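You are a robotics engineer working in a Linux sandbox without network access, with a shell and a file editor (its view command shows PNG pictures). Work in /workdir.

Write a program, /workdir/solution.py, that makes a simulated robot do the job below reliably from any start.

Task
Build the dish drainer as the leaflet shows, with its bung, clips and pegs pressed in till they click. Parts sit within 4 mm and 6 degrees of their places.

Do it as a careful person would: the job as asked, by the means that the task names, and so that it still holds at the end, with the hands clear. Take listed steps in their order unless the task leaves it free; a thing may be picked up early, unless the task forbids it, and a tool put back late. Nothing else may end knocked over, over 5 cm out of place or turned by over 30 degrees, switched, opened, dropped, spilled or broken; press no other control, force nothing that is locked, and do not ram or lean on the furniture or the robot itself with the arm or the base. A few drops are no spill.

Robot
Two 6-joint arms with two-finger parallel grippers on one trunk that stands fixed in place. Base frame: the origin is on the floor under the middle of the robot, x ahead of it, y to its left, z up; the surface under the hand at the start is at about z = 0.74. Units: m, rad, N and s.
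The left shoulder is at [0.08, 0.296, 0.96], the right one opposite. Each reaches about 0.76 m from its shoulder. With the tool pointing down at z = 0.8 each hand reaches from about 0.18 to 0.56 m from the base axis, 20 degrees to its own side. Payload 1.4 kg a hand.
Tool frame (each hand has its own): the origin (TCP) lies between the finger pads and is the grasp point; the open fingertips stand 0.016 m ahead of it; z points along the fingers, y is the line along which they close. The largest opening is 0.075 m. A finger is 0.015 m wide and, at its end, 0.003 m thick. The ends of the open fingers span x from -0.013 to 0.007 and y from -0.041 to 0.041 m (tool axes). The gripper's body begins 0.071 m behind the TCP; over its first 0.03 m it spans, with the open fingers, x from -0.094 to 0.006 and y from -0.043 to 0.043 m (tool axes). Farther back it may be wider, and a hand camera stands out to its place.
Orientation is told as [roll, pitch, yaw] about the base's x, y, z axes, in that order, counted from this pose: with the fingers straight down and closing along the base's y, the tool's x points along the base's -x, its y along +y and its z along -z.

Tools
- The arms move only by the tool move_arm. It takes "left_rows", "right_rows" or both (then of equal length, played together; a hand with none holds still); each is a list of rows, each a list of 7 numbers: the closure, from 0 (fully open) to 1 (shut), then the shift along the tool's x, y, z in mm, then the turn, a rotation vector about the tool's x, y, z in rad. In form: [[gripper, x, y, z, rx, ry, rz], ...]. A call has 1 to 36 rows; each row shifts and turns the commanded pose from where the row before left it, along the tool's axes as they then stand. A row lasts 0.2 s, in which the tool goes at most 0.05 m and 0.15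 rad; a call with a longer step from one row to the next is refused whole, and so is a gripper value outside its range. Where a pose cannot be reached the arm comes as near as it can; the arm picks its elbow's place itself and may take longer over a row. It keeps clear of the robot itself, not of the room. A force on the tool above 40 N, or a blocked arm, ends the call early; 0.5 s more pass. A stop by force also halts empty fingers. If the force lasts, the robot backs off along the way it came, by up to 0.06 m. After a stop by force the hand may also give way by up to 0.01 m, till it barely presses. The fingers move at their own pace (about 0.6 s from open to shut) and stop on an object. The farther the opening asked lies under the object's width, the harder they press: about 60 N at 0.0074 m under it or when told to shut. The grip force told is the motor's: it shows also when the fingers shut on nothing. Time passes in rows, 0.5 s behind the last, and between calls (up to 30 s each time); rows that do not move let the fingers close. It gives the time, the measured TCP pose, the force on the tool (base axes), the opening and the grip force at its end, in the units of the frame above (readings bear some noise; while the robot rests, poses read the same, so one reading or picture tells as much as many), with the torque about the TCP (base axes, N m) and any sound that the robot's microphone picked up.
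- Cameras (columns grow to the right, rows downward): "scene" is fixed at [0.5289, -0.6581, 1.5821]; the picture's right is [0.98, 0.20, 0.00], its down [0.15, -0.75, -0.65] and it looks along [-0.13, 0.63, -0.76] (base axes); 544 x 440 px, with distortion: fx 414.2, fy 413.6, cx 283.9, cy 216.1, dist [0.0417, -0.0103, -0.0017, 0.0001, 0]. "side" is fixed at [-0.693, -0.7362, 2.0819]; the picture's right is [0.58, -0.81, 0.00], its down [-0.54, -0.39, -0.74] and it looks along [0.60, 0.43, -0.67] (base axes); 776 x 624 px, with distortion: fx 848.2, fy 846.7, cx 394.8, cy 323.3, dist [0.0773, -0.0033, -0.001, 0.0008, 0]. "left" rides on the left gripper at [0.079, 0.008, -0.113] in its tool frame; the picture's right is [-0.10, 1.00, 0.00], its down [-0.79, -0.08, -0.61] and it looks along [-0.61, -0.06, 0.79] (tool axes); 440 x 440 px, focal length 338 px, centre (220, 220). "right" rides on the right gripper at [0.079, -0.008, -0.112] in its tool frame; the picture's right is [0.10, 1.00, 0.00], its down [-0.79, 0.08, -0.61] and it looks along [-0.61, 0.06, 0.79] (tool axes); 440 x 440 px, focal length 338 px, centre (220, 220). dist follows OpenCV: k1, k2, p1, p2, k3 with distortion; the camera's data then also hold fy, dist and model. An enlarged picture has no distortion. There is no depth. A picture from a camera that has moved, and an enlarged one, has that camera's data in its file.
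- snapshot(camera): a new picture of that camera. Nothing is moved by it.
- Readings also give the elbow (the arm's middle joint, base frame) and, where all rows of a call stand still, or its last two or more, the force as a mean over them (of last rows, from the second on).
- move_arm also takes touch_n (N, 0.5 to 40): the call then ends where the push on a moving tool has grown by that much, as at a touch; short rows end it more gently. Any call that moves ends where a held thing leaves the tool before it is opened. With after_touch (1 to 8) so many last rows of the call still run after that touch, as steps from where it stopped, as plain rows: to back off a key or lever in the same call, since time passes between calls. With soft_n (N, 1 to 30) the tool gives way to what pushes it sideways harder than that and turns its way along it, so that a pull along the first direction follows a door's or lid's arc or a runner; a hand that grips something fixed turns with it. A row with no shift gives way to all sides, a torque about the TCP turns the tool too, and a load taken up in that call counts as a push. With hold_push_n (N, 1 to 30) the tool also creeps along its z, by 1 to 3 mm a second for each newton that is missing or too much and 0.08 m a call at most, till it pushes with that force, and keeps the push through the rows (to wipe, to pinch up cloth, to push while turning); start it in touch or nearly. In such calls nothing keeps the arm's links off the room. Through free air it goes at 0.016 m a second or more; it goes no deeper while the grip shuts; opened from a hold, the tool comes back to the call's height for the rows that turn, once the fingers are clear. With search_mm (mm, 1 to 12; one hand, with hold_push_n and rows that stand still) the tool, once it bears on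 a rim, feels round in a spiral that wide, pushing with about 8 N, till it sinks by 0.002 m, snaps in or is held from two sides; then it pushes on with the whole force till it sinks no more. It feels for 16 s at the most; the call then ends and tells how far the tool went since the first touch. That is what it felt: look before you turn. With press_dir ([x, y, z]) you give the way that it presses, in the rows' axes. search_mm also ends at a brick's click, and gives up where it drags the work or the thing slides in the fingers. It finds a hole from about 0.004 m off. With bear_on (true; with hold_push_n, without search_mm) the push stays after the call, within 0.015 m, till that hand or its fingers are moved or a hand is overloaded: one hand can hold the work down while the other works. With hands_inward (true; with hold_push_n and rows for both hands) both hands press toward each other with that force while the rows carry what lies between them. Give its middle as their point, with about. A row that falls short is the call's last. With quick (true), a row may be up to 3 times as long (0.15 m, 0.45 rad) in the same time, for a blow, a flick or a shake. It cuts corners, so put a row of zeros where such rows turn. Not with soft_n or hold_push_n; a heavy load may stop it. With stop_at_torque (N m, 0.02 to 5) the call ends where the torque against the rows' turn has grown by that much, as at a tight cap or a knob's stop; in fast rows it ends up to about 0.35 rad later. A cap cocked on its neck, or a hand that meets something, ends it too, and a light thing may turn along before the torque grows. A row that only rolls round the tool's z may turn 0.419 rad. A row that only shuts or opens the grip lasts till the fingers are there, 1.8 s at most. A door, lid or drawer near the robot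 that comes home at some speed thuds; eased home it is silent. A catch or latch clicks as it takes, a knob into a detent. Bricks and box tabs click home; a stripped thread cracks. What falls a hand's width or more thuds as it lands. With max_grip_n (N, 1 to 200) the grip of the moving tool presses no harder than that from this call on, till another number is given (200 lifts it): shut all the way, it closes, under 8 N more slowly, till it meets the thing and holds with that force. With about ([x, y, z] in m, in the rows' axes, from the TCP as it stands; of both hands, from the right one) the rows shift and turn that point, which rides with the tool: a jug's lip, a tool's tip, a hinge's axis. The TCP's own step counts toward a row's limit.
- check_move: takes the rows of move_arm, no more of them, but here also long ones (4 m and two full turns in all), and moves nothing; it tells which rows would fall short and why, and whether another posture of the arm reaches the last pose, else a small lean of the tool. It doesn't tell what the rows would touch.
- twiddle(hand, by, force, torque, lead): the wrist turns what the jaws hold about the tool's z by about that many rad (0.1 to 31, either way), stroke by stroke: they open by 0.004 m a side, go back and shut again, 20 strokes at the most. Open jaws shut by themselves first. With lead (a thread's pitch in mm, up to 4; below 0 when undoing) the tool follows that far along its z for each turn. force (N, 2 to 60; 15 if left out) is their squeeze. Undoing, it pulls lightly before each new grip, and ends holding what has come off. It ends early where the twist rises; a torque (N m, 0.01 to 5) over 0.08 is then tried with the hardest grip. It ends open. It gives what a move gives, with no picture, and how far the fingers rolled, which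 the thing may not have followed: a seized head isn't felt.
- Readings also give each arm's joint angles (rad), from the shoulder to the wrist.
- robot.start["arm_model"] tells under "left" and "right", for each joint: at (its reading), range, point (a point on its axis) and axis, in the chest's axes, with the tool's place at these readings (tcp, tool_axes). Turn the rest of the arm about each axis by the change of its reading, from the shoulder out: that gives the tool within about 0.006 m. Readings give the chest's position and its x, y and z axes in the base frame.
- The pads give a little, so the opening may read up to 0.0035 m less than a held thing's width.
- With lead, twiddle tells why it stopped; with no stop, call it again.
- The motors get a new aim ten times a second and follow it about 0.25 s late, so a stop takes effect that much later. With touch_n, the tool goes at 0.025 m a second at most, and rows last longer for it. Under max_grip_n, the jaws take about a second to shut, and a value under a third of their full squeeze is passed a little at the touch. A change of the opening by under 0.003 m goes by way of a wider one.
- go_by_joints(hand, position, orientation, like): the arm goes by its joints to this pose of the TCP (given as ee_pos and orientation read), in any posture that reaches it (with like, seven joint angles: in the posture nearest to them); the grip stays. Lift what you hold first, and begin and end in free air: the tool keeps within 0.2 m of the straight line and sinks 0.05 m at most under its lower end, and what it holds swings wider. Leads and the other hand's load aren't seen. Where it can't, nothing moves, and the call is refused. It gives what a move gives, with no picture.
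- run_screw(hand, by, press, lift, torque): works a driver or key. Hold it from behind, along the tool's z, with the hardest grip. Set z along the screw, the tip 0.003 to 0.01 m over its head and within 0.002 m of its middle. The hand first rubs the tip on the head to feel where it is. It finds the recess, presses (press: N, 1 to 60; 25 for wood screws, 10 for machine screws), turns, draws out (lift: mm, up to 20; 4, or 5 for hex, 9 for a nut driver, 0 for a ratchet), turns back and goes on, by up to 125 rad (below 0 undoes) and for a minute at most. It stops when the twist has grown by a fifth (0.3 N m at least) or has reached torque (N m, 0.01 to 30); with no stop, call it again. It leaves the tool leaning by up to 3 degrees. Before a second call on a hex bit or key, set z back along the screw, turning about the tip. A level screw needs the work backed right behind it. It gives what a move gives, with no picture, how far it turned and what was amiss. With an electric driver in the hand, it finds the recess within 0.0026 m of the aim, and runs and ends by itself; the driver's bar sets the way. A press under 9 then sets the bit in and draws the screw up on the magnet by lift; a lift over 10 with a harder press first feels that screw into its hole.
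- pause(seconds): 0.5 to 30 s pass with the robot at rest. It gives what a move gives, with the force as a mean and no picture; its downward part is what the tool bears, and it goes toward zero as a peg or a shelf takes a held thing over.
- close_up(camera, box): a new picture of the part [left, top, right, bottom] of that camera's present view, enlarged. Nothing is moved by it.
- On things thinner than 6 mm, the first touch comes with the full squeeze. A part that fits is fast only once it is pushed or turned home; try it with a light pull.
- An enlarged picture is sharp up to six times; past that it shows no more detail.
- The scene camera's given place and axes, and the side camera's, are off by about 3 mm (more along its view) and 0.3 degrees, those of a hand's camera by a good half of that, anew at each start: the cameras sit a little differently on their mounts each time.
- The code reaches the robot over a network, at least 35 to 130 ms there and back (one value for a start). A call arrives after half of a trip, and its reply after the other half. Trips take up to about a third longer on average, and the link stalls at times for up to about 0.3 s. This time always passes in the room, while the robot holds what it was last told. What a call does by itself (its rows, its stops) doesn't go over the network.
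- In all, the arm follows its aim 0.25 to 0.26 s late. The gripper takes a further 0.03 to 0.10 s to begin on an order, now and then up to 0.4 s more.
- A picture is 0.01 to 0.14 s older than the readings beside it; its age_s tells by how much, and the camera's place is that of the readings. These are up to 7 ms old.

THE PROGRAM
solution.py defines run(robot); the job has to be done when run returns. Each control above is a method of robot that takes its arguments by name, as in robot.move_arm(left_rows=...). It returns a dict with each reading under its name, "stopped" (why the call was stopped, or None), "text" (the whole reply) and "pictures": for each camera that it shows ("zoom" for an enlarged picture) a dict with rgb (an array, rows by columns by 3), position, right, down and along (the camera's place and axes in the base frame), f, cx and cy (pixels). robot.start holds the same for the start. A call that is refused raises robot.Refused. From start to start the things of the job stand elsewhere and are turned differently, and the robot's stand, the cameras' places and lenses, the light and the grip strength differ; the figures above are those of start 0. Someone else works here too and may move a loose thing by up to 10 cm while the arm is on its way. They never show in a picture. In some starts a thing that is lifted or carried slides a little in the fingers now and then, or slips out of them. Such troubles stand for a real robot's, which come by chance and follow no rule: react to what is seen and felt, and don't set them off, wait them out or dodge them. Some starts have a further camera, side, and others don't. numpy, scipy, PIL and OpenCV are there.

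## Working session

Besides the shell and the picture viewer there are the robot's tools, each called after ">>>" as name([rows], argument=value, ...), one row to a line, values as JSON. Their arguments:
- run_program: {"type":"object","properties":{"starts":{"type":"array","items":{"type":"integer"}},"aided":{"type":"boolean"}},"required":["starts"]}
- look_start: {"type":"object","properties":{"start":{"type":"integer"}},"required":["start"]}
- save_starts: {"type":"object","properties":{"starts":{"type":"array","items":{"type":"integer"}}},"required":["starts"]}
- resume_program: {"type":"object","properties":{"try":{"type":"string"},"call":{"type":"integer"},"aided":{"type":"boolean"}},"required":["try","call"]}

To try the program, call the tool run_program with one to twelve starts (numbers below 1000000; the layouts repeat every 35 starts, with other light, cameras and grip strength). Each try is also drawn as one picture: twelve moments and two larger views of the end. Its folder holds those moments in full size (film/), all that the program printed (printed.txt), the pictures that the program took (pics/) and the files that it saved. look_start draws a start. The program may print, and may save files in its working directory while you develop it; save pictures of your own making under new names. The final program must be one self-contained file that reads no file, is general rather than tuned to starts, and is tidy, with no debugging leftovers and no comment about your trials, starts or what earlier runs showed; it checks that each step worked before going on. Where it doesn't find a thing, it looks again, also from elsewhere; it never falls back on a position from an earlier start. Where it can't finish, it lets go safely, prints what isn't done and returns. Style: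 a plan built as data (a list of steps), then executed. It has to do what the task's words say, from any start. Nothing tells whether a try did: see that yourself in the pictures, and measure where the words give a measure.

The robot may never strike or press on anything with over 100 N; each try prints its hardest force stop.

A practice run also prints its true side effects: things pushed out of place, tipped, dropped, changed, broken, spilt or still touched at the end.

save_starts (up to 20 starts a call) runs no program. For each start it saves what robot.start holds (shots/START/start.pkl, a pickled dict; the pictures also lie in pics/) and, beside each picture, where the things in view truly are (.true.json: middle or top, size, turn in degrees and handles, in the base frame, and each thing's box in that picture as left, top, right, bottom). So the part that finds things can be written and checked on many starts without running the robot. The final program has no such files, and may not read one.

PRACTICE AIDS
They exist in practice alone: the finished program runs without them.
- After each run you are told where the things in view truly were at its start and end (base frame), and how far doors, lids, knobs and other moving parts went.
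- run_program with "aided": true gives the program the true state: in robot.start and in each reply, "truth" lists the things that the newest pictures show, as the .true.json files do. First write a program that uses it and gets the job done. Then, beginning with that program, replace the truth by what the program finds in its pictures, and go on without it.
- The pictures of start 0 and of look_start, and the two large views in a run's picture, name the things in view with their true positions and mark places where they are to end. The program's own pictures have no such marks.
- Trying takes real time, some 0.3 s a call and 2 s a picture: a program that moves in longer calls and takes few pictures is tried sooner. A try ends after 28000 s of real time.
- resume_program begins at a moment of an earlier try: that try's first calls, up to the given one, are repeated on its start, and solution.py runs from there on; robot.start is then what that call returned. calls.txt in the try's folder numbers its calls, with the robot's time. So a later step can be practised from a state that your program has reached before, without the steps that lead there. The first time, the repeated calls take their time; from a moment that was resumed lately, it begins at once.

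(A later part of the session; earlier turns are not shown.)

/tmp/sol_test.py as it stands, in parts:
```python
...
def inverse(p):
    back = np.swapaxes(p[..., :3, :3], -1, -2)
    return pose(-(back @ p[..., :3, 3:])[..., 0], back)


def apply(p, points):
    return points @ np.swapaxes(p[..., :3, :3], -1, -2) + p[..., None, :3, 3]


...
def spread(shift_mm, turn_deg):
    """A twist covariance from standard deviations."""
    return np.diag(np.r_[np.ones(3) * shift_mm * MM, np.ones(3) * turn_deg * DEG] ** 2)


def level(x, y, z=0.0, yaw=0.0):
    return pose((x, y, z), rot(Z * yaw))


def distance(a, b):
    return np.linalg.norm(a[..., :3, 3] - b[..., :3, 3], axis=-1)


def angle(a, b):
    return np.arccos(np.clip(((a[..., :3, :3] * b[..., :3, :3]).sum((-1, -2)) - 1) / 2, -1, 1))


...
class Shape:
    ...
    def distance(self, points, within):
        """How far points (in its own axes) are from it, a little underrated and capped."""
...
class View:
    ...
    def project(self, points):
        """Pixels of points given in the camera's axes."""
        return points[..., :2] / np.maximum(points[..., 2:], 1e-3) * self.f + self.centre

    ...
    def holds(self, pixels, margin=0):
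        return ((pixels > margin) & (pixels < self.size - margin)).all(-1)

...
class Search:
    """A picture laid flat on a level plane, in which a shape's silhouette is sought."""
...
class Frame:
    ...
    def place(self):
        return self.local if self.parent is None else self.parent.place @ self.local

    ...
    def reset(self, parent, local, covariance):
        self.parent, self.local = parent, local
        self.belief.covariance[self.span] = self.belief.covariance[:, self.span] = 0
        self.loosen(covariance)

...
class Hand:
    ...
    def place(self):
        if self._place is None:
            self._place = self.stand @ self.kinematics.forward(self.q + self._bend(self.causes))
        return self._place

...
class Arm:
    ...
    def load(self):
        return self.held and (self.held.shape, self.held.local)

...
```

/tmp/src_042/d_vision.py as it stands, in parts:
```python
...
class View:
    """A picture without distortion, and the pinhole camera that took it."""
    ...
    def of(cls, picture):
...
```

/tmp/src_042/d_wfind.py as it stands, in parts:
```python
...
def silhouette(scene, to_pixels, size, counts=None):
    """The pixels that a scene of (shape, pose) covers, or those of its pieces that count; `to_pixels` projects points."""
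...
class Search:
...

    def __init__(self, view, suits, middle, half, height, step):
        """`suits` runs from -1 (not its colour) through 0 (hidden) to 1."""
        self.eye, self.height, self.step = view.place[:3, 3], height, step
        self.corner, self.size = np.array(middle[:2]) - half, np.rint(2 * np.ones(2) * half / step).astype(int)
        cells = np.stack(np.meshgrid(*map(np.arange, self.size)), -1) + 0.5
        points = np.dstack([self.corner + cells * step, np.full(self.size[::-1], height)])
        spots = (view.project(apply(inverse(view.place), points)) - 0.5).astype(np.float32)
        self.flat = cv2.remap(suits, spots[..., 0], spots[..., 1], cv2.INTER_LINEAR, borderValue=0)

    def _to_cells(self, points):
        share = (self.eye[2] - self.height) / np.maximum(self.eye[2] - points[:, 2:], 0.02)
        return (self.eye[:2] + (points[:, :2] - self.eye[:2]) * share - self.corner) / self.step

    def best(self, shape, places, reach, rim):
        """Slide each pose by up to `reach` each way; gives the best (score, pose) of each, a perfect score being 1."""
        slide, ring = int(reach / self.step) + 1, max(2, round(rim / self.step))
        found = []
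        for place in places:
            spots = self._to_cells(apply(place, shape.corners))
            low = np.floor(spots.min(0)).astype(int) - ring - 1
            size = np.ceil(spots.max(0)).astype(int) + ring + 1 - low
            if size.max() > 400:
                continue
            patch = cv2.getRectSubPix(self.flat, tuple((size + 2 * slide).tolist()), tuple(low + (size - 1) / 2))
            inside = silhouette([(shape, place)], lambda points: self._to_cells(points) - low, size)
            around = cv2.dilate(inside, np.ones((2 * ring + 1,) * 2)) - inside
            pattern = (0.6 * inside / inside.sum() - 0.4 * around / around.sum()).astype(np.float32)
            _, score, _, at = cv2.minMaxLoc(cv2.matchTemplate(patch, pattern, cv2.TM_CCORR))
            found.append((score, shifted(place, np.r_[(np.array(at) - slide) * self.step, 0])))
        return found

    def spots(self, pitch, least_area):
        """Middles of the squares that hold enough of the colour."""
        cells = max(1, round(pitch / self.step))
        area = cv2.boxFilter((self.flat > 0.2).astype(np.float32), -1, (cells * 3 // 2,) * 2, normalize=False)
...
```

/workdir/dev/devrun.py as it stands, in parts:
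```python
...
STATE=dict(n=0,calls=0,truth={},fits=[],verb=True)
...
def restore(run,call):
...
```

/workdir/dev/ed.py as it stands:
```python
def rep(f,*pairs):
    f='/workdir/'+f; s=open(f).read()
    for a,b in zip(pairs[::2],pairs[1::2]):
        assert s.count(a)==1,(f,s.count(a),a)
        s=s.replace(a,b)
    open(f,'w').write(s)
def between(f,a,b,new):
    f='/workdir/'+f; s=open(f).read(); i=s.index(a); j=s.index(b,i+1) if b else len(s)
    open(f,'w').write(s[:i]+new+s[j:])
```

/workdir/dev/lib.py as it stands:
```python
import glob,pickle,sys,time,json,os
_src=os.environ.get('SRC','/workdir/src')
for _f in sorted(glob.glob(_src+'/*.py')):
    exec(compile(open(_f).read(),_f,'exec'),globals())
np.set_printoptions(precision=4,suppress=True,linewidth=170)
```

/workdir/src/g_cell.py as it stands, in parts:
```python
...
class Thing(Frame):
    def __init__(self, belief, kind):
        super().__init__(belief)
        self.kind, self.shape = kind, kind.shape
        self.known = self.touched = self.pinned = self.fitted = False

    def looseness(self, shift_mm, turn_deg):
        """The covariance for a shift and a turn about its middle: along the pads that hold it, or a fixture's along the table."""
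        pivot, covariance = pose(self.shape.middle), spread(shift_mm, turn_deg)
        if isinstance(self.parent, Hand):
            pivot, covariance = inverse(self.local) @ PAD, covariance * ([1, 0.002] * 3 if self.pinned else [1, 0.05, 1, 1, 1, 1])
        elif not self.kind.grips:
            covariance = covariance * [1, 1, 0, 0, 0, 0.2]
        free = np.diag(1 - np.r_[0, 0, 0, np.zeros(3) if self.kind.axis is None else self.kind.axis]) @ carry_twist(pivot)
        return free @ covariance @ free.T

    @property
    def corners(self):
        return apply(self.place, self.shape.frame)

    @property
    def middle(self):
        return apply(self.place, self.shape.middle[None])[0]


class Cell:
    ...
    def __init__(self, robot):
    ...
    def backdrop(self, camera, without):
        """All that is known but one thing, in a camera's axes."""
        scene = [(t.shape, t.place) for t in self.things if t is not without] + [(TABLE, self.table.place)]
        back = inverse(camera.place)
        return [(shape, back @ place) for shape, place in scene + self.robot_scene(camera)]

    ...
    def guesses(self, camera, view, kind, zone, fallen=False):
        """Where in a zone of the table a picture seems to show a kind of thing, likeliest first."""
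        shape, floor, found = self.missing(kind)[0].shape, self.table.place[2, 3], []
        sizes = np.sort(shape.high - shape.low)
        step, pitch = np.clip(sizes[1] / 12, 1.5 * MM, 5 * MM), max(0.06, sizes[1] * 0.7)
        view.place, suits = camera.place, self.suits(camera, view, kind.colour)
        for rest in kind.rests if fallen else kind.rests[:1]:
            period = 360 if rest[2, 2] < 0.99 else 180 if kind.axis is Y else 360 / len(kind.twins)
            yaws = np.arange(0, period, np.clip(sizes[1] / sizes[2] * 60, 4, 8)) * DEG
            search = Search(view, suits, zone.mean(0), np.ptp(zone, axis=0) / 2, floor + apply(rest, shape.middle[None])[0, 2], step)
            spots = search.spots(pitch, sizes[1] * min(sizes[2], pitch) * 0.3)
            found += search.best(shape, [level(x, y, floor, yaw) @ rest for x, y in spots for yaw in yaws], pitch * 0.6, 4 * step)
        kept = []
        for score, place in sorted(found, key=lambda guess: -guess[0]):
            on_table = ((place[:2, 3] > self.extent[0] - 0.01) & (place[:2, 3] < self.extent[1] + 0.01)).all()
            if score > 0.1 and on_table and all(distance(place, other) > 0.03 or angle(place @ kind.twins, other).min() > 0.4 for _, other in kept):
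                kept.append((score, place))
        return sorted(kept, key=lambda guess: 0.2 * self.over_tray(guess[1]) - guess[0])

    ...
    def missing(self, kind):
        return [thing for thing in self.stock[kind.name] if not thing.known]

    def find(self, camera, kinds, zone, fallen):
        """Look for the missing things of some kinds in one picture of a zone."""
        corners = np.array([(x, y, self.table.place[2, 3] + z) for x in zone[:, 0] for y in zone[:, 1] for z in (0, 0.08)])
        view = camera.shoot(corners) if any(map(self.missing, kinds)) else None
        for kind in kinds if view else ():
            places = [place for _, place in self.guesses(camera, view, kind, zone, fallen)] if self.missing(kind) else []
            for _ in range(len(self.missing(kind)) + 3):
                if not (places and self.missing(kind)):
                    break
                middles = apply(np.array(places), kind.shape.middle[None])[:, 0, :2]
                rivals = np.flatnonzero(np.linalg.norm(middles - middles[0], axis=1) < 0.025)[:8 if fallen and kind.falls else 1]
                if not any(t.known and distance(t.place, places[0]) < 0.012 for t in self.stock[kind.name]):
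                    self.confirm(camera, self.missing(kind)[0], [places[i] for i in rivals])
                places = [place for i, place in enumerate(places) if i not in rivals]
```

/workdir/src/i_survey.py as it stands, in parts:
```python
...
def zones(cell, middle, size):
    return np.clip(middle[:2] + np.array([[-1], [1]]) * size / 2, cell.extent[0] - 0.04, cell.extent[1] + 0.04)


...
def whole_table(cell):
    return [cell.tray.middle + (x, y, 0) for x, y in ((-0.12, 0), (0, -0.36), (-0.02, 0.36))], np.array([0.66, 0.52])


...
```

View /workdir/pics/m.png

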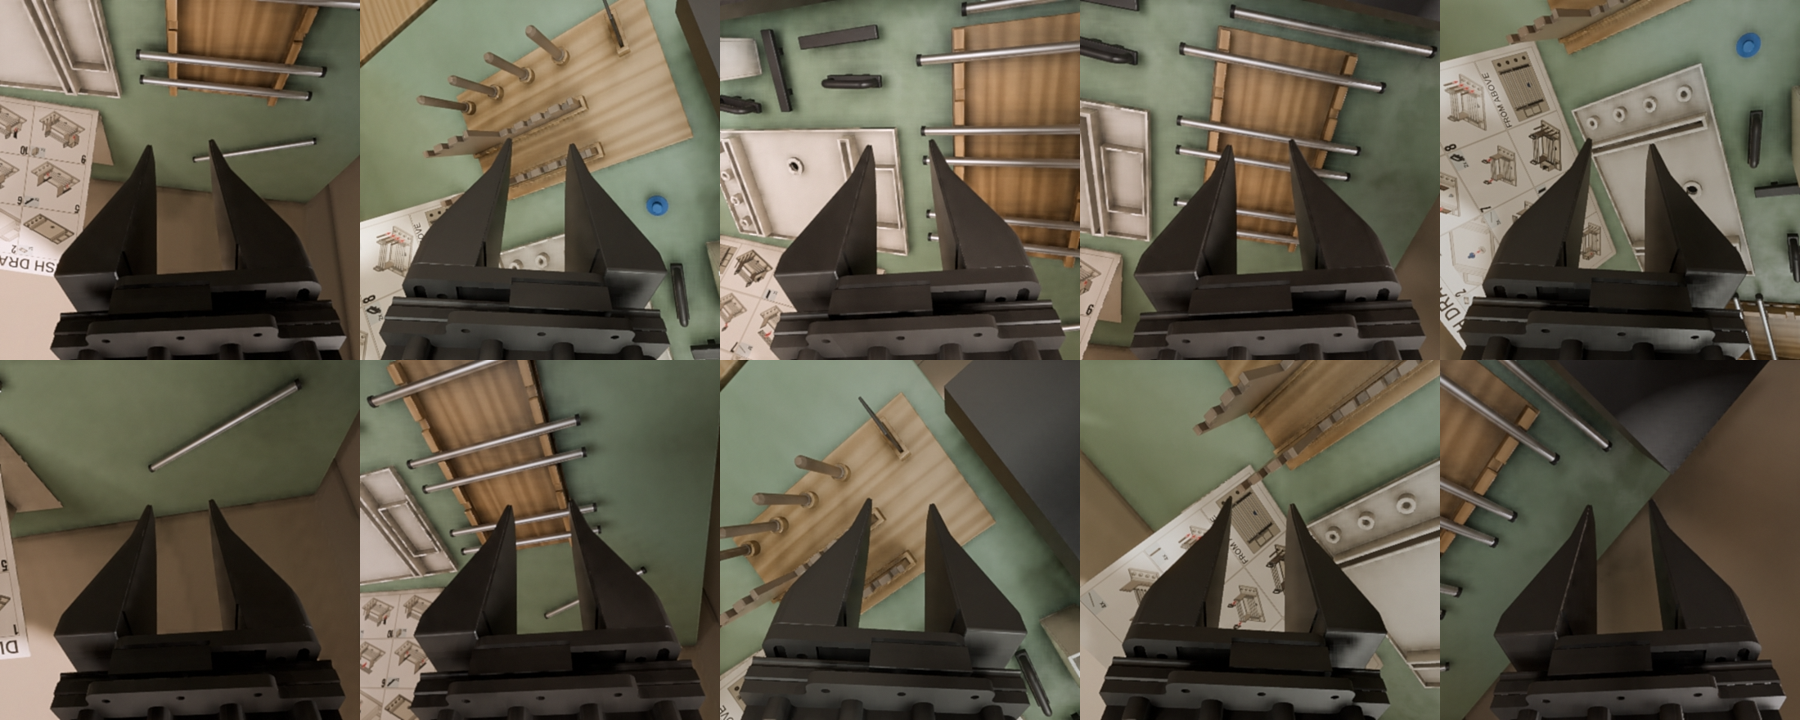

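```bash
cd /workdir/dev; grep -n "class View" -A40 ../src/d_vision.py | head -70; python - <<'EOF'
from ed import *
rep('src/d_wfind.py',
'''    def __init__(self, view, suits, middle, half, height, step):
        """`suits` runs from -1 (not its colour) through 0 (hidden) to 1."""''',
'''    def __init__(self, view, suits, middle, half, height, step, outlines=False):
        """`suits` runs from -1 (not its colour) through 0 (hidden) to 1. With `outlines`, edges count beside colour."""''',
'''        self.flat = cv2.remap(suits, spots[..., 0], spots[..., 1], cv2.INTER_LINEAR, borderValue=0)
''',
'''        self.flat, self.edges = cv2.remap(suits, spots[..., 0], spots[..., 1], cv2.INTER_LINEAR, borderValue=0), None
        if outlines:
            cell_px = step * view.f / np.linalg.norm(self.eye - np.r_[middle[:2], height])
            logs = cv2.GaussianBlur(np.log(view.image + 8), (0, 0), max(0.9, cell_px / 5))
            change = np.linalg.norm(cv2.morphologyEx(logs, cv2.MORPH_GRADIENT, np.ones((int(cell_px) | 1,) * 2)), axis=2)
            self.edges = cv2.remap(np.tanh(change / 0.35) * (suits != 0), spots[..., 0], spots[..., 1], cv2.INTER_LINEAR, borderValue=0)
''',
'''            patch = cv2.getRectSubPix(self.flat, tuple((size + 2 * slide).tolist()), tuple(low + (size - 1) / 2))
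            inside = silhouette([(shape, place)], lambda points: self._to_cells(points) - low, size)
            around = cv2.dilate(inside, np.ones((2 * ring + 1,) * 2)) - inside
            pattern = (0.6 * inside / inside.sum() - 0.4 * around / around.sum()).astype(np.float32)
            _, score, _, at = cv2.minMaxLoc(cv2.matchTemplate(patch, pattern, cv2.TM_CCORR))
''',
'''            inside = silhouette([(shape, place)], lambda points: self._to_cells(points) - low, size)
            around = cv2.dilate(inside, np.ones((2 * ring + 1,) * 2)) - inside
            terms = [(self.flat, 0.6 * inside / inside.sum() - 0.4 * around / around.sum())]
            if self.edges is not None:
                outline = inside - cv2.erode(inside, np.ones((3, 3)))
                terms.append((self.edges, 0.8 * outline / outline.sum() - 0.4 * around / around.sum() - 0.4 * inside / inside.sum()))
            window = tuple((size + 2 * slide).tolist()), tuple(low + (size - 1) / 2)
            scores = sum(cv2.matchTemplate(cv2.getRectSubPix(image, *window), pattern.astype(np.float32), cv2.TM_CCORR) for image, pattern in terms)
            _, score, _, at = cv2.minMaxLoc(scores)
''')
rep('src/g_cell.py','''floor + apply(rest, shape.middle[None])[0, 2], step)''','''floor + apply(rest, shape.middle[None])[0, 2], step,
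                            outlines=kind.name == "pot")''')
EOF
cat > t_pots.py <<'EOF'
from devrun import *
import json
STATE['log']=sys.stdout
for d in sorted(glob.glob('/workdir/runs/04[67]_*')):
    run=d.split('/')[-1]
    if not glob.glob(d+'/pics/*'): continue
    call=int(sorted(glob.glob(d+'/ck*.pkl'))[0][-8:-4]); cell=restore(run,call); kind=KINDS['pot']; pot=cell.stock['pot'][0]
    true=pot.place if pot.known else level(.198,-.129,.74,np.pi/2)
    for n in ('pot','bung','handle clip','long clip'):
        for t in cell.stock[n]: t.known=False
    spots,size=whole_table(cell)
    fs=sorted(glob.glob(d+'/pics/*.json'),key=lambda f:int(f.split('/')[-1].split('_')[0])); js=[(f,json.load(open(f))) for f in fs[8:110]]
    cam=cell.cameras[0]; out=[]
    for f,j in [(f,j) for f,j in js if int(f.split('/')[-1].split('_')[0])>40 and np.linalg.norm(np.array(j['position'])-cam.place[:3,3])<.03 and j['f']<1.65*cam.lens.f][:1]:
        j['rgb']=np.array(Image.open(f[:-5]+'.png').convert('RGB')); v=View.of(j); v.place=cam.place
        z=int(np.argmin([np.linalg.norm(s[:2]-true[:2,3]) for s in spots])); z=0
        gs=cell.guesses(cam,v,kind,zones(cell,spots[z],size),False)
        print(run,f.split('/')[-1],(true[:2,3]*1e3).round(),len(gs),' '.join('%.2f/%d/%d'%(s,distance(p,true)*1e3,angle(p@kind.twins,true).min()/DEG) for s,p in gs[:6]))
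EOF
python t_pots.py
```

```text
4:class View:
5-    """A picture without distortion, and the pinhole camera that took it."""
6-
7-    def __init__(self, image, f, centre, place):
8-        self.image, self.f, self.centre, self.place = image, f, np.array(centre, float), place
9-        self.size, self.colours = np.array(image.shape[1::-1]), None
10-
11-    @classmethod
12-    def of(cls, picture):
13-        image, f, centre = picture["rgb"].astype(np.float32), picture["f"], (picture["cx"], picture["cy"])
14-        if "dist" in picture:
15-            lens = np.array([[f, 0, centre[0] - 0.5], [0, picture.get("fy", f), centre[1] - 0.5], [0, 0, 1]])
16-            plain = lens.copy()
17-            plain[1, 1] = f
18-            image = cv2.undistort(image, lens, np.array(picture["dist"], float), None, plain)
19-        axes = rot(rotvec(np.c_[picture["right"], picture["down"], picture["along"]]))
20-        return cls(image, f, centre, pose(picture["position"], axes))
21-
22-    def shrunk(self, times):
23-        if times == 1:
24-            return self
25-        width, height = self.size // times
26-        image = cv2.resize(self.image[:height * times, :width * times], (width, height), interpolation=cv2.INTER_AREA)
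27-        return View(image, self.f / times, self.centre / times, self.place)
28-
29-    def project(self, points):
30-        """Pixels of points given in the camera's axes."""
31-        return points[..., :2] / np.maximum(points[..., 2:], 1e-3) * self.f + self.centre
32-
33-    def rays(self, pixels):
34-        return np.c_[(pixels - self.centre) / self.f, np.ones(len(pixels))]
35-
36-    def holds(self, pixels, margin=0):
37-        return ((pixels > margin) & (pixels < self.size - margin)).all(-1)
38-
39-    def shows(self, zone, height):
40-        """Which pixels look at a level rectangle, given by two corners."""
41-        rays = self.rays(np.indices(self.size).T.reshape(-1, 2)) @ self.place[:3, :3].T
42-        spots = self.place[:2, 3] + rays[:, :2] * (self.place[2, 3] - height) / np.maximum(-rays[:, 2:], 1e-3)
43-        return ((spots > zone[0]) & (spots < zone[1])).all(1).reshape(self.size[::-1])
44-
047_start108 064_zoom.json [ 362. -466.] 0 
047_start82 118_zoom.json [ 684. -272.] 16 0.32/39/6 0.28/474/70 0.27/474/1 0.26/473/46 0.26/516/38 0.25/469/77
047_start87 055_zoom.json [ 198. -129.] 38 0.68/101/1 0.50/51/1 0.38/151/1 0.33/34/21 0.32/78/86 0.31/8/17
047_start89 064_zoom.json [ 381. -412.] 0 
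047_start91 070_scene.json [ 403. -197.] 27 0.59/18/24 0.54/15/48 0.50/15/3 0.46/18/27 0.44/15/51 0.41/18/83
047_start93 072_zoom.json [ 342. -236.] 6 0.38/17/21 0.35/17/10 0.27/22/44 0.27/17/30 0.26/22/83 0.21/7/53
047_start94 067_zoom.json [ 413. -317.] 19 0.58/8/1 0.49/10/23 0.44/13/51 0.42/15/32 0.38/18/75 0.35/18/56
047_start96 068_zoom.json [ 242. -179.] 9 0.58/13/10 0.43/23/84 0.43/13/22 0.42/8/29 0.37/13/60 0.32/21/68
047_start97 055_zoom.json [ 342. -153.] 25 0.54/18/13 0.46/43/45 0.46/53/13 0.44/33/68 0.43/9/38 0.41/22/45
047_start98 076_zoom.json [ 386. -224.] 6 0.52/8/0 0.41/13/28 0.39/32/87 0.36/19/52 0.32/12/23 0.26/23/63
```

```bash
cd /workdir/dev; cat > t_pots.py <<'EOF'
from devrun import *
import json
STATE['log']=open('/dev/null','w')
_init=Search.__init__
for d in sorted(glob.glob('/workdir/runs/04[67]_*')):
    run=d.split('/')[-1]
    if not glob.glob(d+'/pics/*'): continue
    call=int(sorted(glob.glob(d+'/ck*.pkl'))[0][-8:-4]); cell=restore(run,call); kind=KINDS['pot']; pot=cell.stock['pot'][0]
    true=pot.place if pot.known else level(.198,-.129,.74,np.pi/2)
    for n in ('pot','bung','handle clip','long clip'):
        for t in cell.stock[n]: t.known=False
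    spots,size=whole_table(cell)
    fs=sorted(glob.glob(d+'/pics/*.json'),key=lambda f:int(f.split('/')[-1].split('_')[0])); js=[(f,json.load(open(f))) for f in fs[1:110]]
    cam=cell.cameras[0]; out=[]
    pics=[]
    for f,j in js:
        if np.linalg.norm(np.array(j['position'])-cam.place[:3,3])<.03 and j['f']<1.9*cam.lens.f and int(f.split('/')[-1].split('_')[0])>40:
            j['rgb']=np.array(Image.open(f[:-5]+'.png').convert('RGB')); v=View.of(j); v.place=cam.place
            if v.holds(v.project(apply(inverse(cam.place)@true,POT.frame))).all(): pics.append((f,v)); break
    for f,v in pics:
        z=int(np.argmin([np.linalg.norm(s[:2]-true[:2,3]) for s in spots]))
        for mode in (0,1):
            Search.__init__=lambda s,*a,outlines=False: _init(s,*a,outlines=bool(mode))
            gs=cell.guesses(cam,v,kind,zones(cell,spots[z],size),False); txt=''
            for s,p in gs[:7]:
                pot.reset(cell.table,inverse(cell.table.place)@p,spread(np.array([7,7,.1]),np.array([.2,.2,5])))
                fit=Fit(v,[(POT,inverse(cam.place)@p)]+cell.backdrop(cam,pot),spread(np.array([7,7,.1]),np.array([.2,.2,5]))+spread(2.3,.2))
                txt+=' %.2f/%d/%d(%.2f,%d,%d)'%(s,distance(p,true)*1e3,angle(p@kind.twins,true).min()/DEG,fit.score,distance(cam.place@fit.place,true)*1e3,angle(cam.place@fit.place@kind.twins,true).min()/DEG)
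            sys.stdout.write('%s %s %d %d%s\n'%(run[4:],f.split('/')[-1][:3],mode,len(gs),txt))
EOF
python t_pots.py
```

```text
start101 070 0 8 0.38/7/3(0.73,5,0) 0.33/7/20(0.72,5,0) 0.32/14/27(0.72,6,0) 0.28/18/51(0.15,20,57) 0.27/18/44(0.20,12,43) 0.26/28/75(0.31,36,86) 0.25/45/52(0.22,37,59)
start101 070 1 7 0.53/6/4(0.72,5,0) 0.45/9/19(0.72,6,0) 0.41/9/28(0.22,15,33) 0.38/14/43(0.20,11,26) 0.32/28/75(0.31,36,86) 0.28/23/60(0.20,16,54) 0.27/32/84(0.31,35,89)
start102 068 0 11 0.69/3/2(0.75,1,0) 0.50/3/25(0.75,0,0) 0.47/3/26(0.74,1,0) 0.38/3/49(0.20,5,45) 0.32/28/18(0.71,1,0) 0.31/18/73(0.21,30,81) 0.31/24/50(0.16,22,55)
start102 068 1 13 0.91/3/2(0.75,1,0) 0.57/7/25(0.75,0,0) 0.55/3/26(0.74,1,0) 0.41/3/49(0.20,4,46) 0.38/39/82(0.37,34,89) 0.37/28/82(0.26,35,89) 0.36/17/50(0.15,23,52)
start108 064 0 7 0.38/3/1(0.77,0,0) 0.25/12/22(0.36,5,16) 0.25/3/25(0.23,2,28) 0.23/18/46(0.22,27,48) 0.21/23/70(0.27,27,79) 0.18/7/49(0.29,4,29) 0.17/32/85(0.35,34,89)
start108 064 1 8 0.56/4/1(0.78,1,0) 0.34/27/78(0.35,33,88) 0.34/3/25(0.23,2,28) 0.32/7/22(0.37,5,17) 0.28/22/54(0.17,26,53) 0.25/27/77(0.33,34,88) 0.22/21/49(0.22,35,45)
start82 077 0 39 0.75/6/1(0.83,0,0) 0.63/4/22(0.81,1,0) 0.61/41/13(0.85,8,0) 0.59/38/6(0.37,32,0) 0.50/39/30(0.26,43,8) 0.44/11/29(0.30,8,15) 0.40/1/46(0.29,13,16)
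start82 077 1 45 1.02/1/1(0.81,1,0) 0.75/9/22(0.45,3,4) 0.74/38/6(0.37,32,0) 0.63/39/30(0.26,43,8) 0.55/12/29(0.31,8,15) 0.50/27/77(0.20,30,83) 0.46/34/78(0.23,34,89)
start87 055 0 19 0.37/86/1(0.47,88,2) 0.31/51/1(0.44,46,2) 0.25/96/21(0.45,93,0) 0.25/18/17(0.88,2,6) 0.22/62/25(0.25,69,35) 0.22/51/89(0.61,36,83) 0.21/52/21(0.27,49,32)
start87 055 1 38 0.68/101/1(0.46,116,3) 0.50/51/1(0.44,46,2) 0.38/151/1(0.46,134,3) 0.33/34/21(0.26,19,21) 0.32/78/86(0.46,72,87) 0.31/8/17(0.88,2,6) 0.30/92/42(0.23,90,52)
start89 064 0 9 0.36/3/7(0.81,1,0) 0.33/2/16(0.80,1,0) 0.30/6/31(0.78,1,0) 0.26/13/40(0.23,10,41) 0.22/23/64(0.26,17,63) 0.19/37/83(0.34,30,78) 0.17/27/59(0.35,30,64)
start89 064 1 10 0.60/4/0(0.80,1,0) 0.44/3/24(0.81,1,0) 0.42/8/23(0.81,1,0) 0.32/6/48(0.24,6,45) 0.29/17/72(0.23,24,74) 0.21/27/75(0.30,35,89) 0.21/19/51(0.17,22,55)
start91 063 0 6 0.32/9/3(0.77,5,0) 0.31/19/40(0.20,11,35) 0.27/9/27(0.77,5,0) 0.26/28/80(0.24,25,84) 0.26/24/51(0.22,24,51) 0.20/16/75(0.33,38,89)
start91 063 1 8 0.47/9/3(0.77,5,0) 0.41/9/24(0.78,5,0) 0.41/28/80(0.24,25,84) 0.35/9/48(0.16,9,44) 0.33/19/51(0.21,23,50) 0.32/7/27(0.77,4,0) 0.29/20/59(0.12,23,58)
start93 072 0 10 0.44/12/10(0.57,15,9) 0.33/17/21(0.55,15,9) 0.33/17/30(0.28,4,22) 0.24/22/44(0.21,30,43) 0.23/23/53(0.18,27,45) 0.20/22/53(0.18,35,57) 0.20/27/67(0.27,37,70)
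start93 072 1 12 0.52/12/10(0.57,15,9) 0.38/12/30(0.26,16,25) 0.38/12/21(0.56,15,9) 0.30/22/75(0.25,29,83) 0.27/17/77(0.27,26,89) 0.27/36/53(0.15,37,50) 0.26/27/44(0.21,29,37)
start94 067 0 12 0.42/11/1(0.81,6,0) 0.37/34/51(0.23,36,56) 0.34/19/23(0.82,7,0) 0.34/34/75(0.43,37,87) 0.32/13/24(0.53,8,4) 0.32/43/80(0.43,39,89) 0.30/41/1(0.36,47,0)
start94 067 1 11 0.53/8/1(0.83,6,0) 0.41/34/67(0.40,36,82) 0.38/13/24(0.53,8,4) 0.37/38/88(0.43,39,89) 0.36/43/64(0.34,44,79) 0.36/24/39(0.26,18,42) 0.31/37/1(0.37,46,1)
start96 055 0 16 0.46/18/11(0.54,15,10) 0.40/13/22(0.51,15,10) 0.37/13/29(0.29,22,23) 0.33/19/76(0.33,27,89) 0.31/10/45(0.19,8,46) 0.30/10/52(0.16,8,50) 0.29/19/76(0.33,28,87)
start96 055 1 17 0.67/18/11(0.54,15,10) 0.49/8/22(0.50,15,10) 0.46/23/84(0.31,28,88) 0.46/18/29(0.30,20,17) 0.39/6/45(0.20,5,39) 0.35/18/52(0.18,34,51) 0.32/30/68(0.29,29,84)
start97 055 0 22 0.38/14/38(0.24,12,38) 0.36/34/13(0.45,20,12) 0.34/43/23(0.21,56,20) 0.33/41/61(0.12,54,66) 0.32/34/30(0.40,23,13) 0.32/37/68(0.23,37,68) 0.31/44/84(0.20,41,84)
start97 055 1 25 0.54/18/13(0.45,18,12) 0.46/43/45(0.22,50,40) 0.46/53/13(0.25,49,13) 0.44/33/68(0.25,35,65) 0.43/9/38(0.23,11,39) 0.41/22/45(0.20,27,50) 0.38/37/84(0.18,35,86)
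start98 063 0 9 0.31/9/4(0.89,5,0) 0.25/9/44(0.22,16,47) 0.23/11/23(0.89,5,0) 0.21/14/87(0.31,32,88) 0.19/22/68(0.28,31,77) 0.17/26/63(0.19,44,64) 0.17/35/39(0.23,45,48)
start98 063 1 9 0.45/9/4(0.89,5,0) 0.33/5/28(0.87,5,0) 0.30/16/52(0.31,17,47) 0.26/15/23(0.88,4,0) 0.25/14/84(0.32,32,89) 0.22/36/87(0.38,40,86) 0.21/40/31(0.21,47,31)
```

```bash
cd /workdir/dev; python - <<'EOF'
from ed import *
rep('src/d_wfind.py',
'''    def __init__(self, view, suits, middle, half, height, step, outlines=False):
        """`suits` runs from -1 (not its colour) through 0 (hidden) to 1. With `outlines`, edges count beside colour."""''',
'''    def __init__(self, view, suits, middle, half, height, step):
        """`suits` runs from -1 (not its colour) through 0 (hidden) to 1."""''')
between('src/d_wfind.py','        self.flat, self.edges =','    def _to_cells','''        self.flat = cv2.remap(suits, spots[..., 0], spots[..., 1], cv2.INTER_LINEAR, borderValue=0)

''')
between('src/d_wfind.py','            inside = silhouette([(shape, place)], lambda','            found.append((score','''            patch = cv2.getRectSubPix(self.flat, tuple((size + 2 * slide).tolist()), tuple(low + (size - 1) / 2))
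            inside = silhouette([(shape, place)], lambda points: self._to_cells(points) - low, size)
            around = cv2.dilate(inside, np.ones((2 * ring + 1,) * 2)) - inside
            pattern = (0.6 * inside / inside.sum() - 0.4 * around / around.sum()).astype(np.float32)
            _, score, _, at = cv2.minMaxLoc(cv2.matchTemplate(patch, pattern, cv2.TM_CCORR))
''')
rep('src/g_cell.py','''floor + apply(rest, shape.middle[None])[0, 2], step,
                            outlines=kind.name == "pot")''','''floor + apply(rest, shape.middle[None])[0, 2], step)''',
'''            if score > 0.1 and on_table and all(distance(place, other) > 0.03 or angle(place @ kind.twins, other).min() > 0.4 for _, other in kept):
''','''            novel = (distance(place, other) > 0.03 or angle(place @ kind.twins, other).min() > 0.4 for _, other in kept)
            if score > kind.good_guess and on_table and all(novel):
''',
'for _ in range(len(self.missing(kind)) + 3):','for _ in range(len(self.missing(kind)) + (7 if kind.name == "pot" and not fallen else 3)):')
rep('src/c_qkinds.py','''    @property
    def good_merit(self):''','''    @property
    def good_guess(self):
        """How well a blot has to suit it to be worth a closer look; the pot's smooth walls mirror the table."""
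        return 0.14 if self.name == "pot" else 0.3

    @property
    def good_merit(self):''')
EOF
sed -n 60,100p ../src/d_wfind.py; bash lg.sh ../runs/047_start98 440 475 2>/dev/null | cut -c1-200 | head -70; cat ../src/k_rmoves.py
```

```text
    """A picture laid flat on a level plane, in which a shape's silhouette is sought."""

    def __init__(self, view, suits, middle, half, height, step):
        """`suits` runs from -1 (not its colour) through 0 (hidden) to 1."""
        self.eye, self.height, self.step = view.place[:3, 3], height, step
        self.corner, self.size = np.array(middle[:2]) - half, np.rint(2 * np.ones(2) * half / step).astype(int)
        cells = np.stack(np.meshgrid(*map(np.arange, self.size)), -1) + 0.5
        points = np.dstack([self.corner + cells * step, np.full(self.size[::-1], height)])
        spots = (view.project(apply(inverse(view.place), points)) - 0.5).astype(np.float32)
        self.flat = cv2.remap(suits, spots[..., 0], spots[..., 1], cv2.INTER_LINEAR, borderValue=0)

    def _to_cells(self, points):
        share = (self.eye[2] - self.height) / np.maximum(self.eye[2] - points[:, 2:], 0.02)
        return (self.eye[:2] + (points[:, :2] - self.eye[:2]) * share - self.corner) / self.step

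    def best(self, shape, places, reach, rim):
        """Slide each pose by up to `reach` each way; gives the best (score, pose) of each, a perfect score being 1."""
        slide, ring = int(reach / self.step) + 1, max(2, round(rim / self.step))
        found = []
        for place in places:
            spots = self._to_cells(apply(place, shape.corners))
            low = np.floor(spots.min(0)).astype(int) - ring - 1
            size = np.ceil(spots.max(0)).astype(int) + ring + 1 - low
            if size.max() > 400:
                continue
            patch = cv2.getRectSubPix(self.flat, tuple((size + 2 * slide).tolist()), tuple(low + (size - 1) / 2))
            inside = silhouette([(shape, place)], lambda points: self._to_cells(points) - low, size)
            around = cv2.dilate(inside, np.ones((2 * ring + 1,) * 2)) - inside
            pattern = (0.6 * inside / inside.sum() - 0.4 * around / around.sum()).astype(np.float32)
            _, score, _, at = cv2.minMaxLoc(cv2.matchTemplate(patch, pattern, cv2.TM_CCORR))
            found.append((score, shifted(place, np.r_[(np.array(at) - slide) * self.step, 0])))
        return found

    def spots(self, pitch, least_area):
        """Middles of the squares that hold enough of the colour."""
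        cells = max(1, round(pitch / self.step))
        area = cv2.boxFilter((self.flat > 0.2).astype(np.float32), -1, (cells * 3 // 2,) * 2, normalize=False)
        rows, columns = np.nonzero(area[cells // 2::cells, cells // 2::cells] * self.step ** 2 > least_area)
        return self.corner + (np.c_[columns, rows] * cells + cells // 2) * self.step
[444] line up [1.1 -1 22.1] [-0.1 -0.1 -0.4]
[447] line up [0.6 -0.7 21.2] [-0.2 -0.1 -0.3]
[449] down [-0.1 -2.6 -2.6] [-0.2 -0.2 -0.2]
[452] home? True 1.2 -0.4 [0 -1.2 -0.6] [-0.1 -0.5 0.1]
[456] left True 1.2 0.1 [-0.2 -1.1 -0.3] [-0.2 0 0.2]
[456] ===== rod6 left cost 14.1 [0 -55 4] lean 42 relay
[464] at grip [-0.7 -0.1 0.2] [0.1 -0.4 -0.1] short 9.9
[467] closed gap 0.0 44.1 [0.4 4.3 -1.3] [-0.7 -0.1 0.6]
[468] TROUBLE the rod is not gripped

# ---------------------------------------------------------------- choosing the next move for a step

@dataclass
class Move:
    cost: float
    thing: Thing
    take: Hold
    put: Hold
    goal: Step
    meeting: tuple = ()  # where the part changes hands on the way: its pose, the giver's hold and the taker's


def free_patches(cell, thing):
    """Steps that would stand a part on the table, those best within reach of both hands first."""
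    kind, table = thing.kind, cell.table.place
    period = 180 if kind.axis is Y else 360 / len(kind.twins)
    spots = [level(x, y, 0, yaw) @ kind.rests[0] for x in np.arange(max(cell.extent[0, 0] + 0.05, 0.23), 0.6, 0.03)
             for y in np.arange(-0.5, 0.55, 0.035) for yaw in np.arange(0, period, 30) * DEG]
    places = table @ np.array(spots)
    gaps = Space(cell, cell.arms[0], [thing, *cell.arms]).gaps(kind.shape, places, 0.05, tips=1.0)
    corners = apply(places, kind.shape.frame)[..., :2]
    on_table = ((corners > cell.extent[0] + 0.03) & (corners < cell.extent[1] - 0.03)).all((1, 2))
    far = np.max([np.linalg.norm(places[:, :3, 3] - arm.kinematics.base, axis=1) for arm in cell.arms], 0)
    unlucky = sum(np.linalg.norm((places - tool)[:, :2, 3], axis=1) < 0.1 for _, tool in cell.mishaps)
    order = [i for i in np.argsort(np.maximum(far, 0.47) - 4 * gaps + 0.1 * unlucky) if gaps[i] > 0.015 and on_table[i]]
    return [Step(kind.name, spots[i], stand=cell.table) for i in order[:10] + order[10::len(order) // 60 + 1]]


def free_places(cell, thing):
    """Steps that would put a part back in the holder or the cradle, or the divider between two rods like a plate."""
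    others = [other for other in cell.things if other.kind is thing.kind and other is not thing]
    racked = [("divider", cell.tray, at_mm(np.mean(LOW_NOTCHES[2:]), y, FLOOR)) for y in (0, -35, 35)]
    depths = {cell.holder: 15 * MM, cell.tray: 44 * MM}
    return [Step(name, local, stand=fixture, sunk=depths.get(fixture)) for name, fixture, local in stocked(cell) + racked * all(t.fitted for t in cell.stock["rod"])
            if name == thing.kind.name and fixture.known
            and all(thing.shape.distance(apply(inverse(fixture.place @ local) @ other.place, other.shape.skin), 0.02).min() > 0.012
                    for other in others)]


class Planner:
    """Finds the easiest way to get one of a step's parts to its seat: at once, by way of a stop, or from hand to hand."""

    EASY = 4.5
    RACKED = 6.0  # what it costs to stand a part between the rods, where it leans as it likes

    def __init__(self, cell, step, later, only=None, least=2 * MM):
        self.cell, self.step, self.later, self.kind = cell, step, later, KINDS[step.part]
        self.spaces = {arm: Space(cell, arm, [cell.other(arm)], least=least) for arm in cell.arms}
        self.seat = {arm: Access(self.spaces[arm], self.kind, step.place(cell), seat=not step.on_table) for arm in cell.arms}
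        loose = [thing for thing in cell.stock[step.part] if thing.known and not thing.fitted]
        astray = [thing for thing in loose if cell.over_tray(thing.place)]
        self.sources = [(thing, arm, Access(self.spaces[arm], self.kind, thing.place))
                        for thing in ([only] if only else astray or loose) for arm in cell.arms]
        self.sources.sort(key=lambda source: source[2].bounds.min())
        self.best, self.stops = None, {}

    @property
    def bound(self):
        return self.best.cost if self.best else 60.0

    def move(self):
        for thing, arm, here in self.sources:
            found = cheapest(here, self.seat[arm], under=self.bound)
            if found:
                self.best = Move(found[0], thing, *found[1:], self.step)
        last_leg = min((found[0] for found in map(cheapest, self.seat.values()) if found), default=np.inf)
        for way, effort in ((self.set_down, 2.5), (self.hand_over, 4.0), (self.fish_out, 4.0), (self.right_up, 4.0)):
            for thing, arm, here in self.sources:
                if self.bound > max(self.EASY, effort + last_leg + 2):
                    way(thing, arm, here, effort)
        return self.best

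    def clearing(self):
        """A move that sets aside another part which is in the way."""
        cell = self.cell
        for wanted in dict.fromkeys(source[0] for source in self.sources):
            near = [t for t in cell.things if t.kind.grips and not t.fitted and t is not wanted and distance(t.place, wanted.place) < 0.25]
            for thing in sorted(near, key=lambda t: np.linalg.norm(t.corners - wanted.middle, axis=1).min()):
                thing.known = False
                helps = Planner(cell, self.step, self.later, wanted).move()
                thing.known = True
                if helps:
                    planner = Planner(cell, Step(thing.kind.name, inverse(cell.table.place) @ thing.place, stand=cell.table), [], thing)
                    planner.stops[thing] = [stop for stop in planner.stops_for(thing) if distance(stop.place(cell), wanted.place) > 0.27]
                    for source in planner.sources:
                        planner.set_down(*source, 0)
                    if planner.best:
                        return planner.best
        return None

    def stops_for(self, thing):
        if thing not in self.stops:
            spare_seats = [replace(step) for step in self.later if step.part == self.step.part == "side"]
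            self.stops[thing] = spare_seats or free_places(self.cell, thing) + (free_patches(self.cell, thing) if self.kind.stands else [])
        return self.stops[thing]

    def fish_out(self, thing, arm, _, effort):
        if self.kind.rough:
            self.set_down(thing, arm, Access(self.spaces[arm], self.kind, thing.place, self.kind.rough), effort)

    def fallen(self, thing, arm):
        """The best ways for an arm to take a part that has fallen over."""
        return thing.place[2, 2] < 0.7 and self.kind.prone and Access(self.spaces[arm], self.kind, thing.place, self.kind.prone).best(16)

    def right_up(self, thing, arm, _, effort):
        """Pass a fallen part to the other hand, half way to upright."""
        here = self.fallen(thing, arm)
        if here:
            up = unit(Z + thing.place[2, :3] + 0.2 * X * (thing.place[2, 2] < -0.9))
            self.hand_over(thing, arm, here, effort, rot(unit(np.cross(up, Z)) * np.arccos(up[2])))

    def nearer(self):
        """A move that only takes up a fallen part, to lay it where both hands can get at it."""
        found = [(cheapest(here), thing) for thing, arm, _ in self.sources if (here := self.fallen(thing, arm))]
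        return min((Move(cost, thing, hold, None, None) for (cost, hold), thing in found), key=lambda move: move.cost, default=None)

    def set_down(self, thing, arm, here, effort):
        here = here.best(12)
        start = here and cheapest(here)
        if not start or effort + start[0] + 2 > self.bound:
            return
        for count, stop in enumerate(self.stops_for(thing)):
            if count > 14 and self.bound < effort + start[0] + 8:
                break
            place, toll = stop.place(self.cell), effort + self.RACKED * (stop.stand is self.cell.tray)
            first = cheapest(here, Access(self.spaces[arm], self.kind, place, here.grips), under=self.bound - toll - 1.5)
            for taker in self.cell.arms if first else ():
                second = cheapest(Access(self.spaces[taker], self.kind, place), self.seat[taker], under=self.bound - toll - first[0])
                if second:
                    self.best = Move(toll + first[0] + second[0], thing, *first[1:], stop)

    def hand_over(self, thing, arm, here, effort, turn=np.eye(3)):
        other, kind = self.cell.other(arm), self.kind
        there = self.seat[other]
        ends = [cheapest(access) for access in (here, there)]
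        if not all(ends) or effort + ends[0][0] + ends[1][0] + 1 > self.bound:
            return
        for access in (here, there):
            for g in np.flatnonzero(np.isfinite(access.bounds)):
                access.hold(g)
        taking, putting = ([grip.cost for grip in access.grips] + access.bounds for access in (here, there))
        stations = [level(x, y, 0.95, yaw) @ pose(turn=turn) for x in (0.3, 0.38) for y in (-0.06, 0.06) for yaw in np.arange(0, 360, 30) * DEG]
        meetings = [[Access(access.space, kind, place, access.grips, aloft=True) for access in (here, there)] for place in stations]
        costs = np.array([(taking + give.bounds / 2)[:, None] + putting + take.bounds / 2 for give, take in meetings])
        tries = {}
        for index in np.argsort(costs, axis=None):
            m, g, h = np.unravel_index(index, costs.shape)
            if effort + costs[m, g, h] + 0.5 > self.bound:
                break
            (give, take), first, second = meetings[m], here.grips[g], there.grips[h]
            s, t = give.costs[g].argmin(), take.costs[h].argmin()
            if (g, s, h, t) not in tries:
                tries[g, s, h, t] = 5 * grippers_clear(kind.twins[s] @ first.place, kind.twins[t] @ second.place, first.width, second.width)
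            if not tries[g, s, h, t]:
                continue
            tries[g, s, h, t] -= 1
            bodies = [a.body(a.hand.joints_for(tool)[0], grip.width) for a, tool, grip in ((arm, give.tools[g, s], first), (other, take.tools[h, t], second))]
            holds = [access.check(i, j, Space(self.cell, a, self.cell.arms, body))
                     for access, i, j, a, body in ((give, g, s, arm, bodies[1]), (take, h, t, other, bodies[0]))]
            cost = all(holds) and effort + taking[g] + putting[h] + (holds[0].cost + holds[1].cost) / 2
            if cost and cost < self.bound:
                self.best = Move(cost, thing, here.hold(g), there.hold(h), self.step, (stations[m], *holds))


def grippers_clear(first, second, *widths):
    """Whether two grippers at these poses keep far enough from each other."""
    points = np.vstack([apply(place, shape.skin[::3]) for shape, place in Arm.gripper(second, widths[1])])
    return all(shape.distance(apply(inverse(place), points), 0.012).min() > 7 * MM + spare
               for (shape, place), spare in zip(Arm.gripper(first, widths[0] + 11 * MM), Space.SPARE))
```

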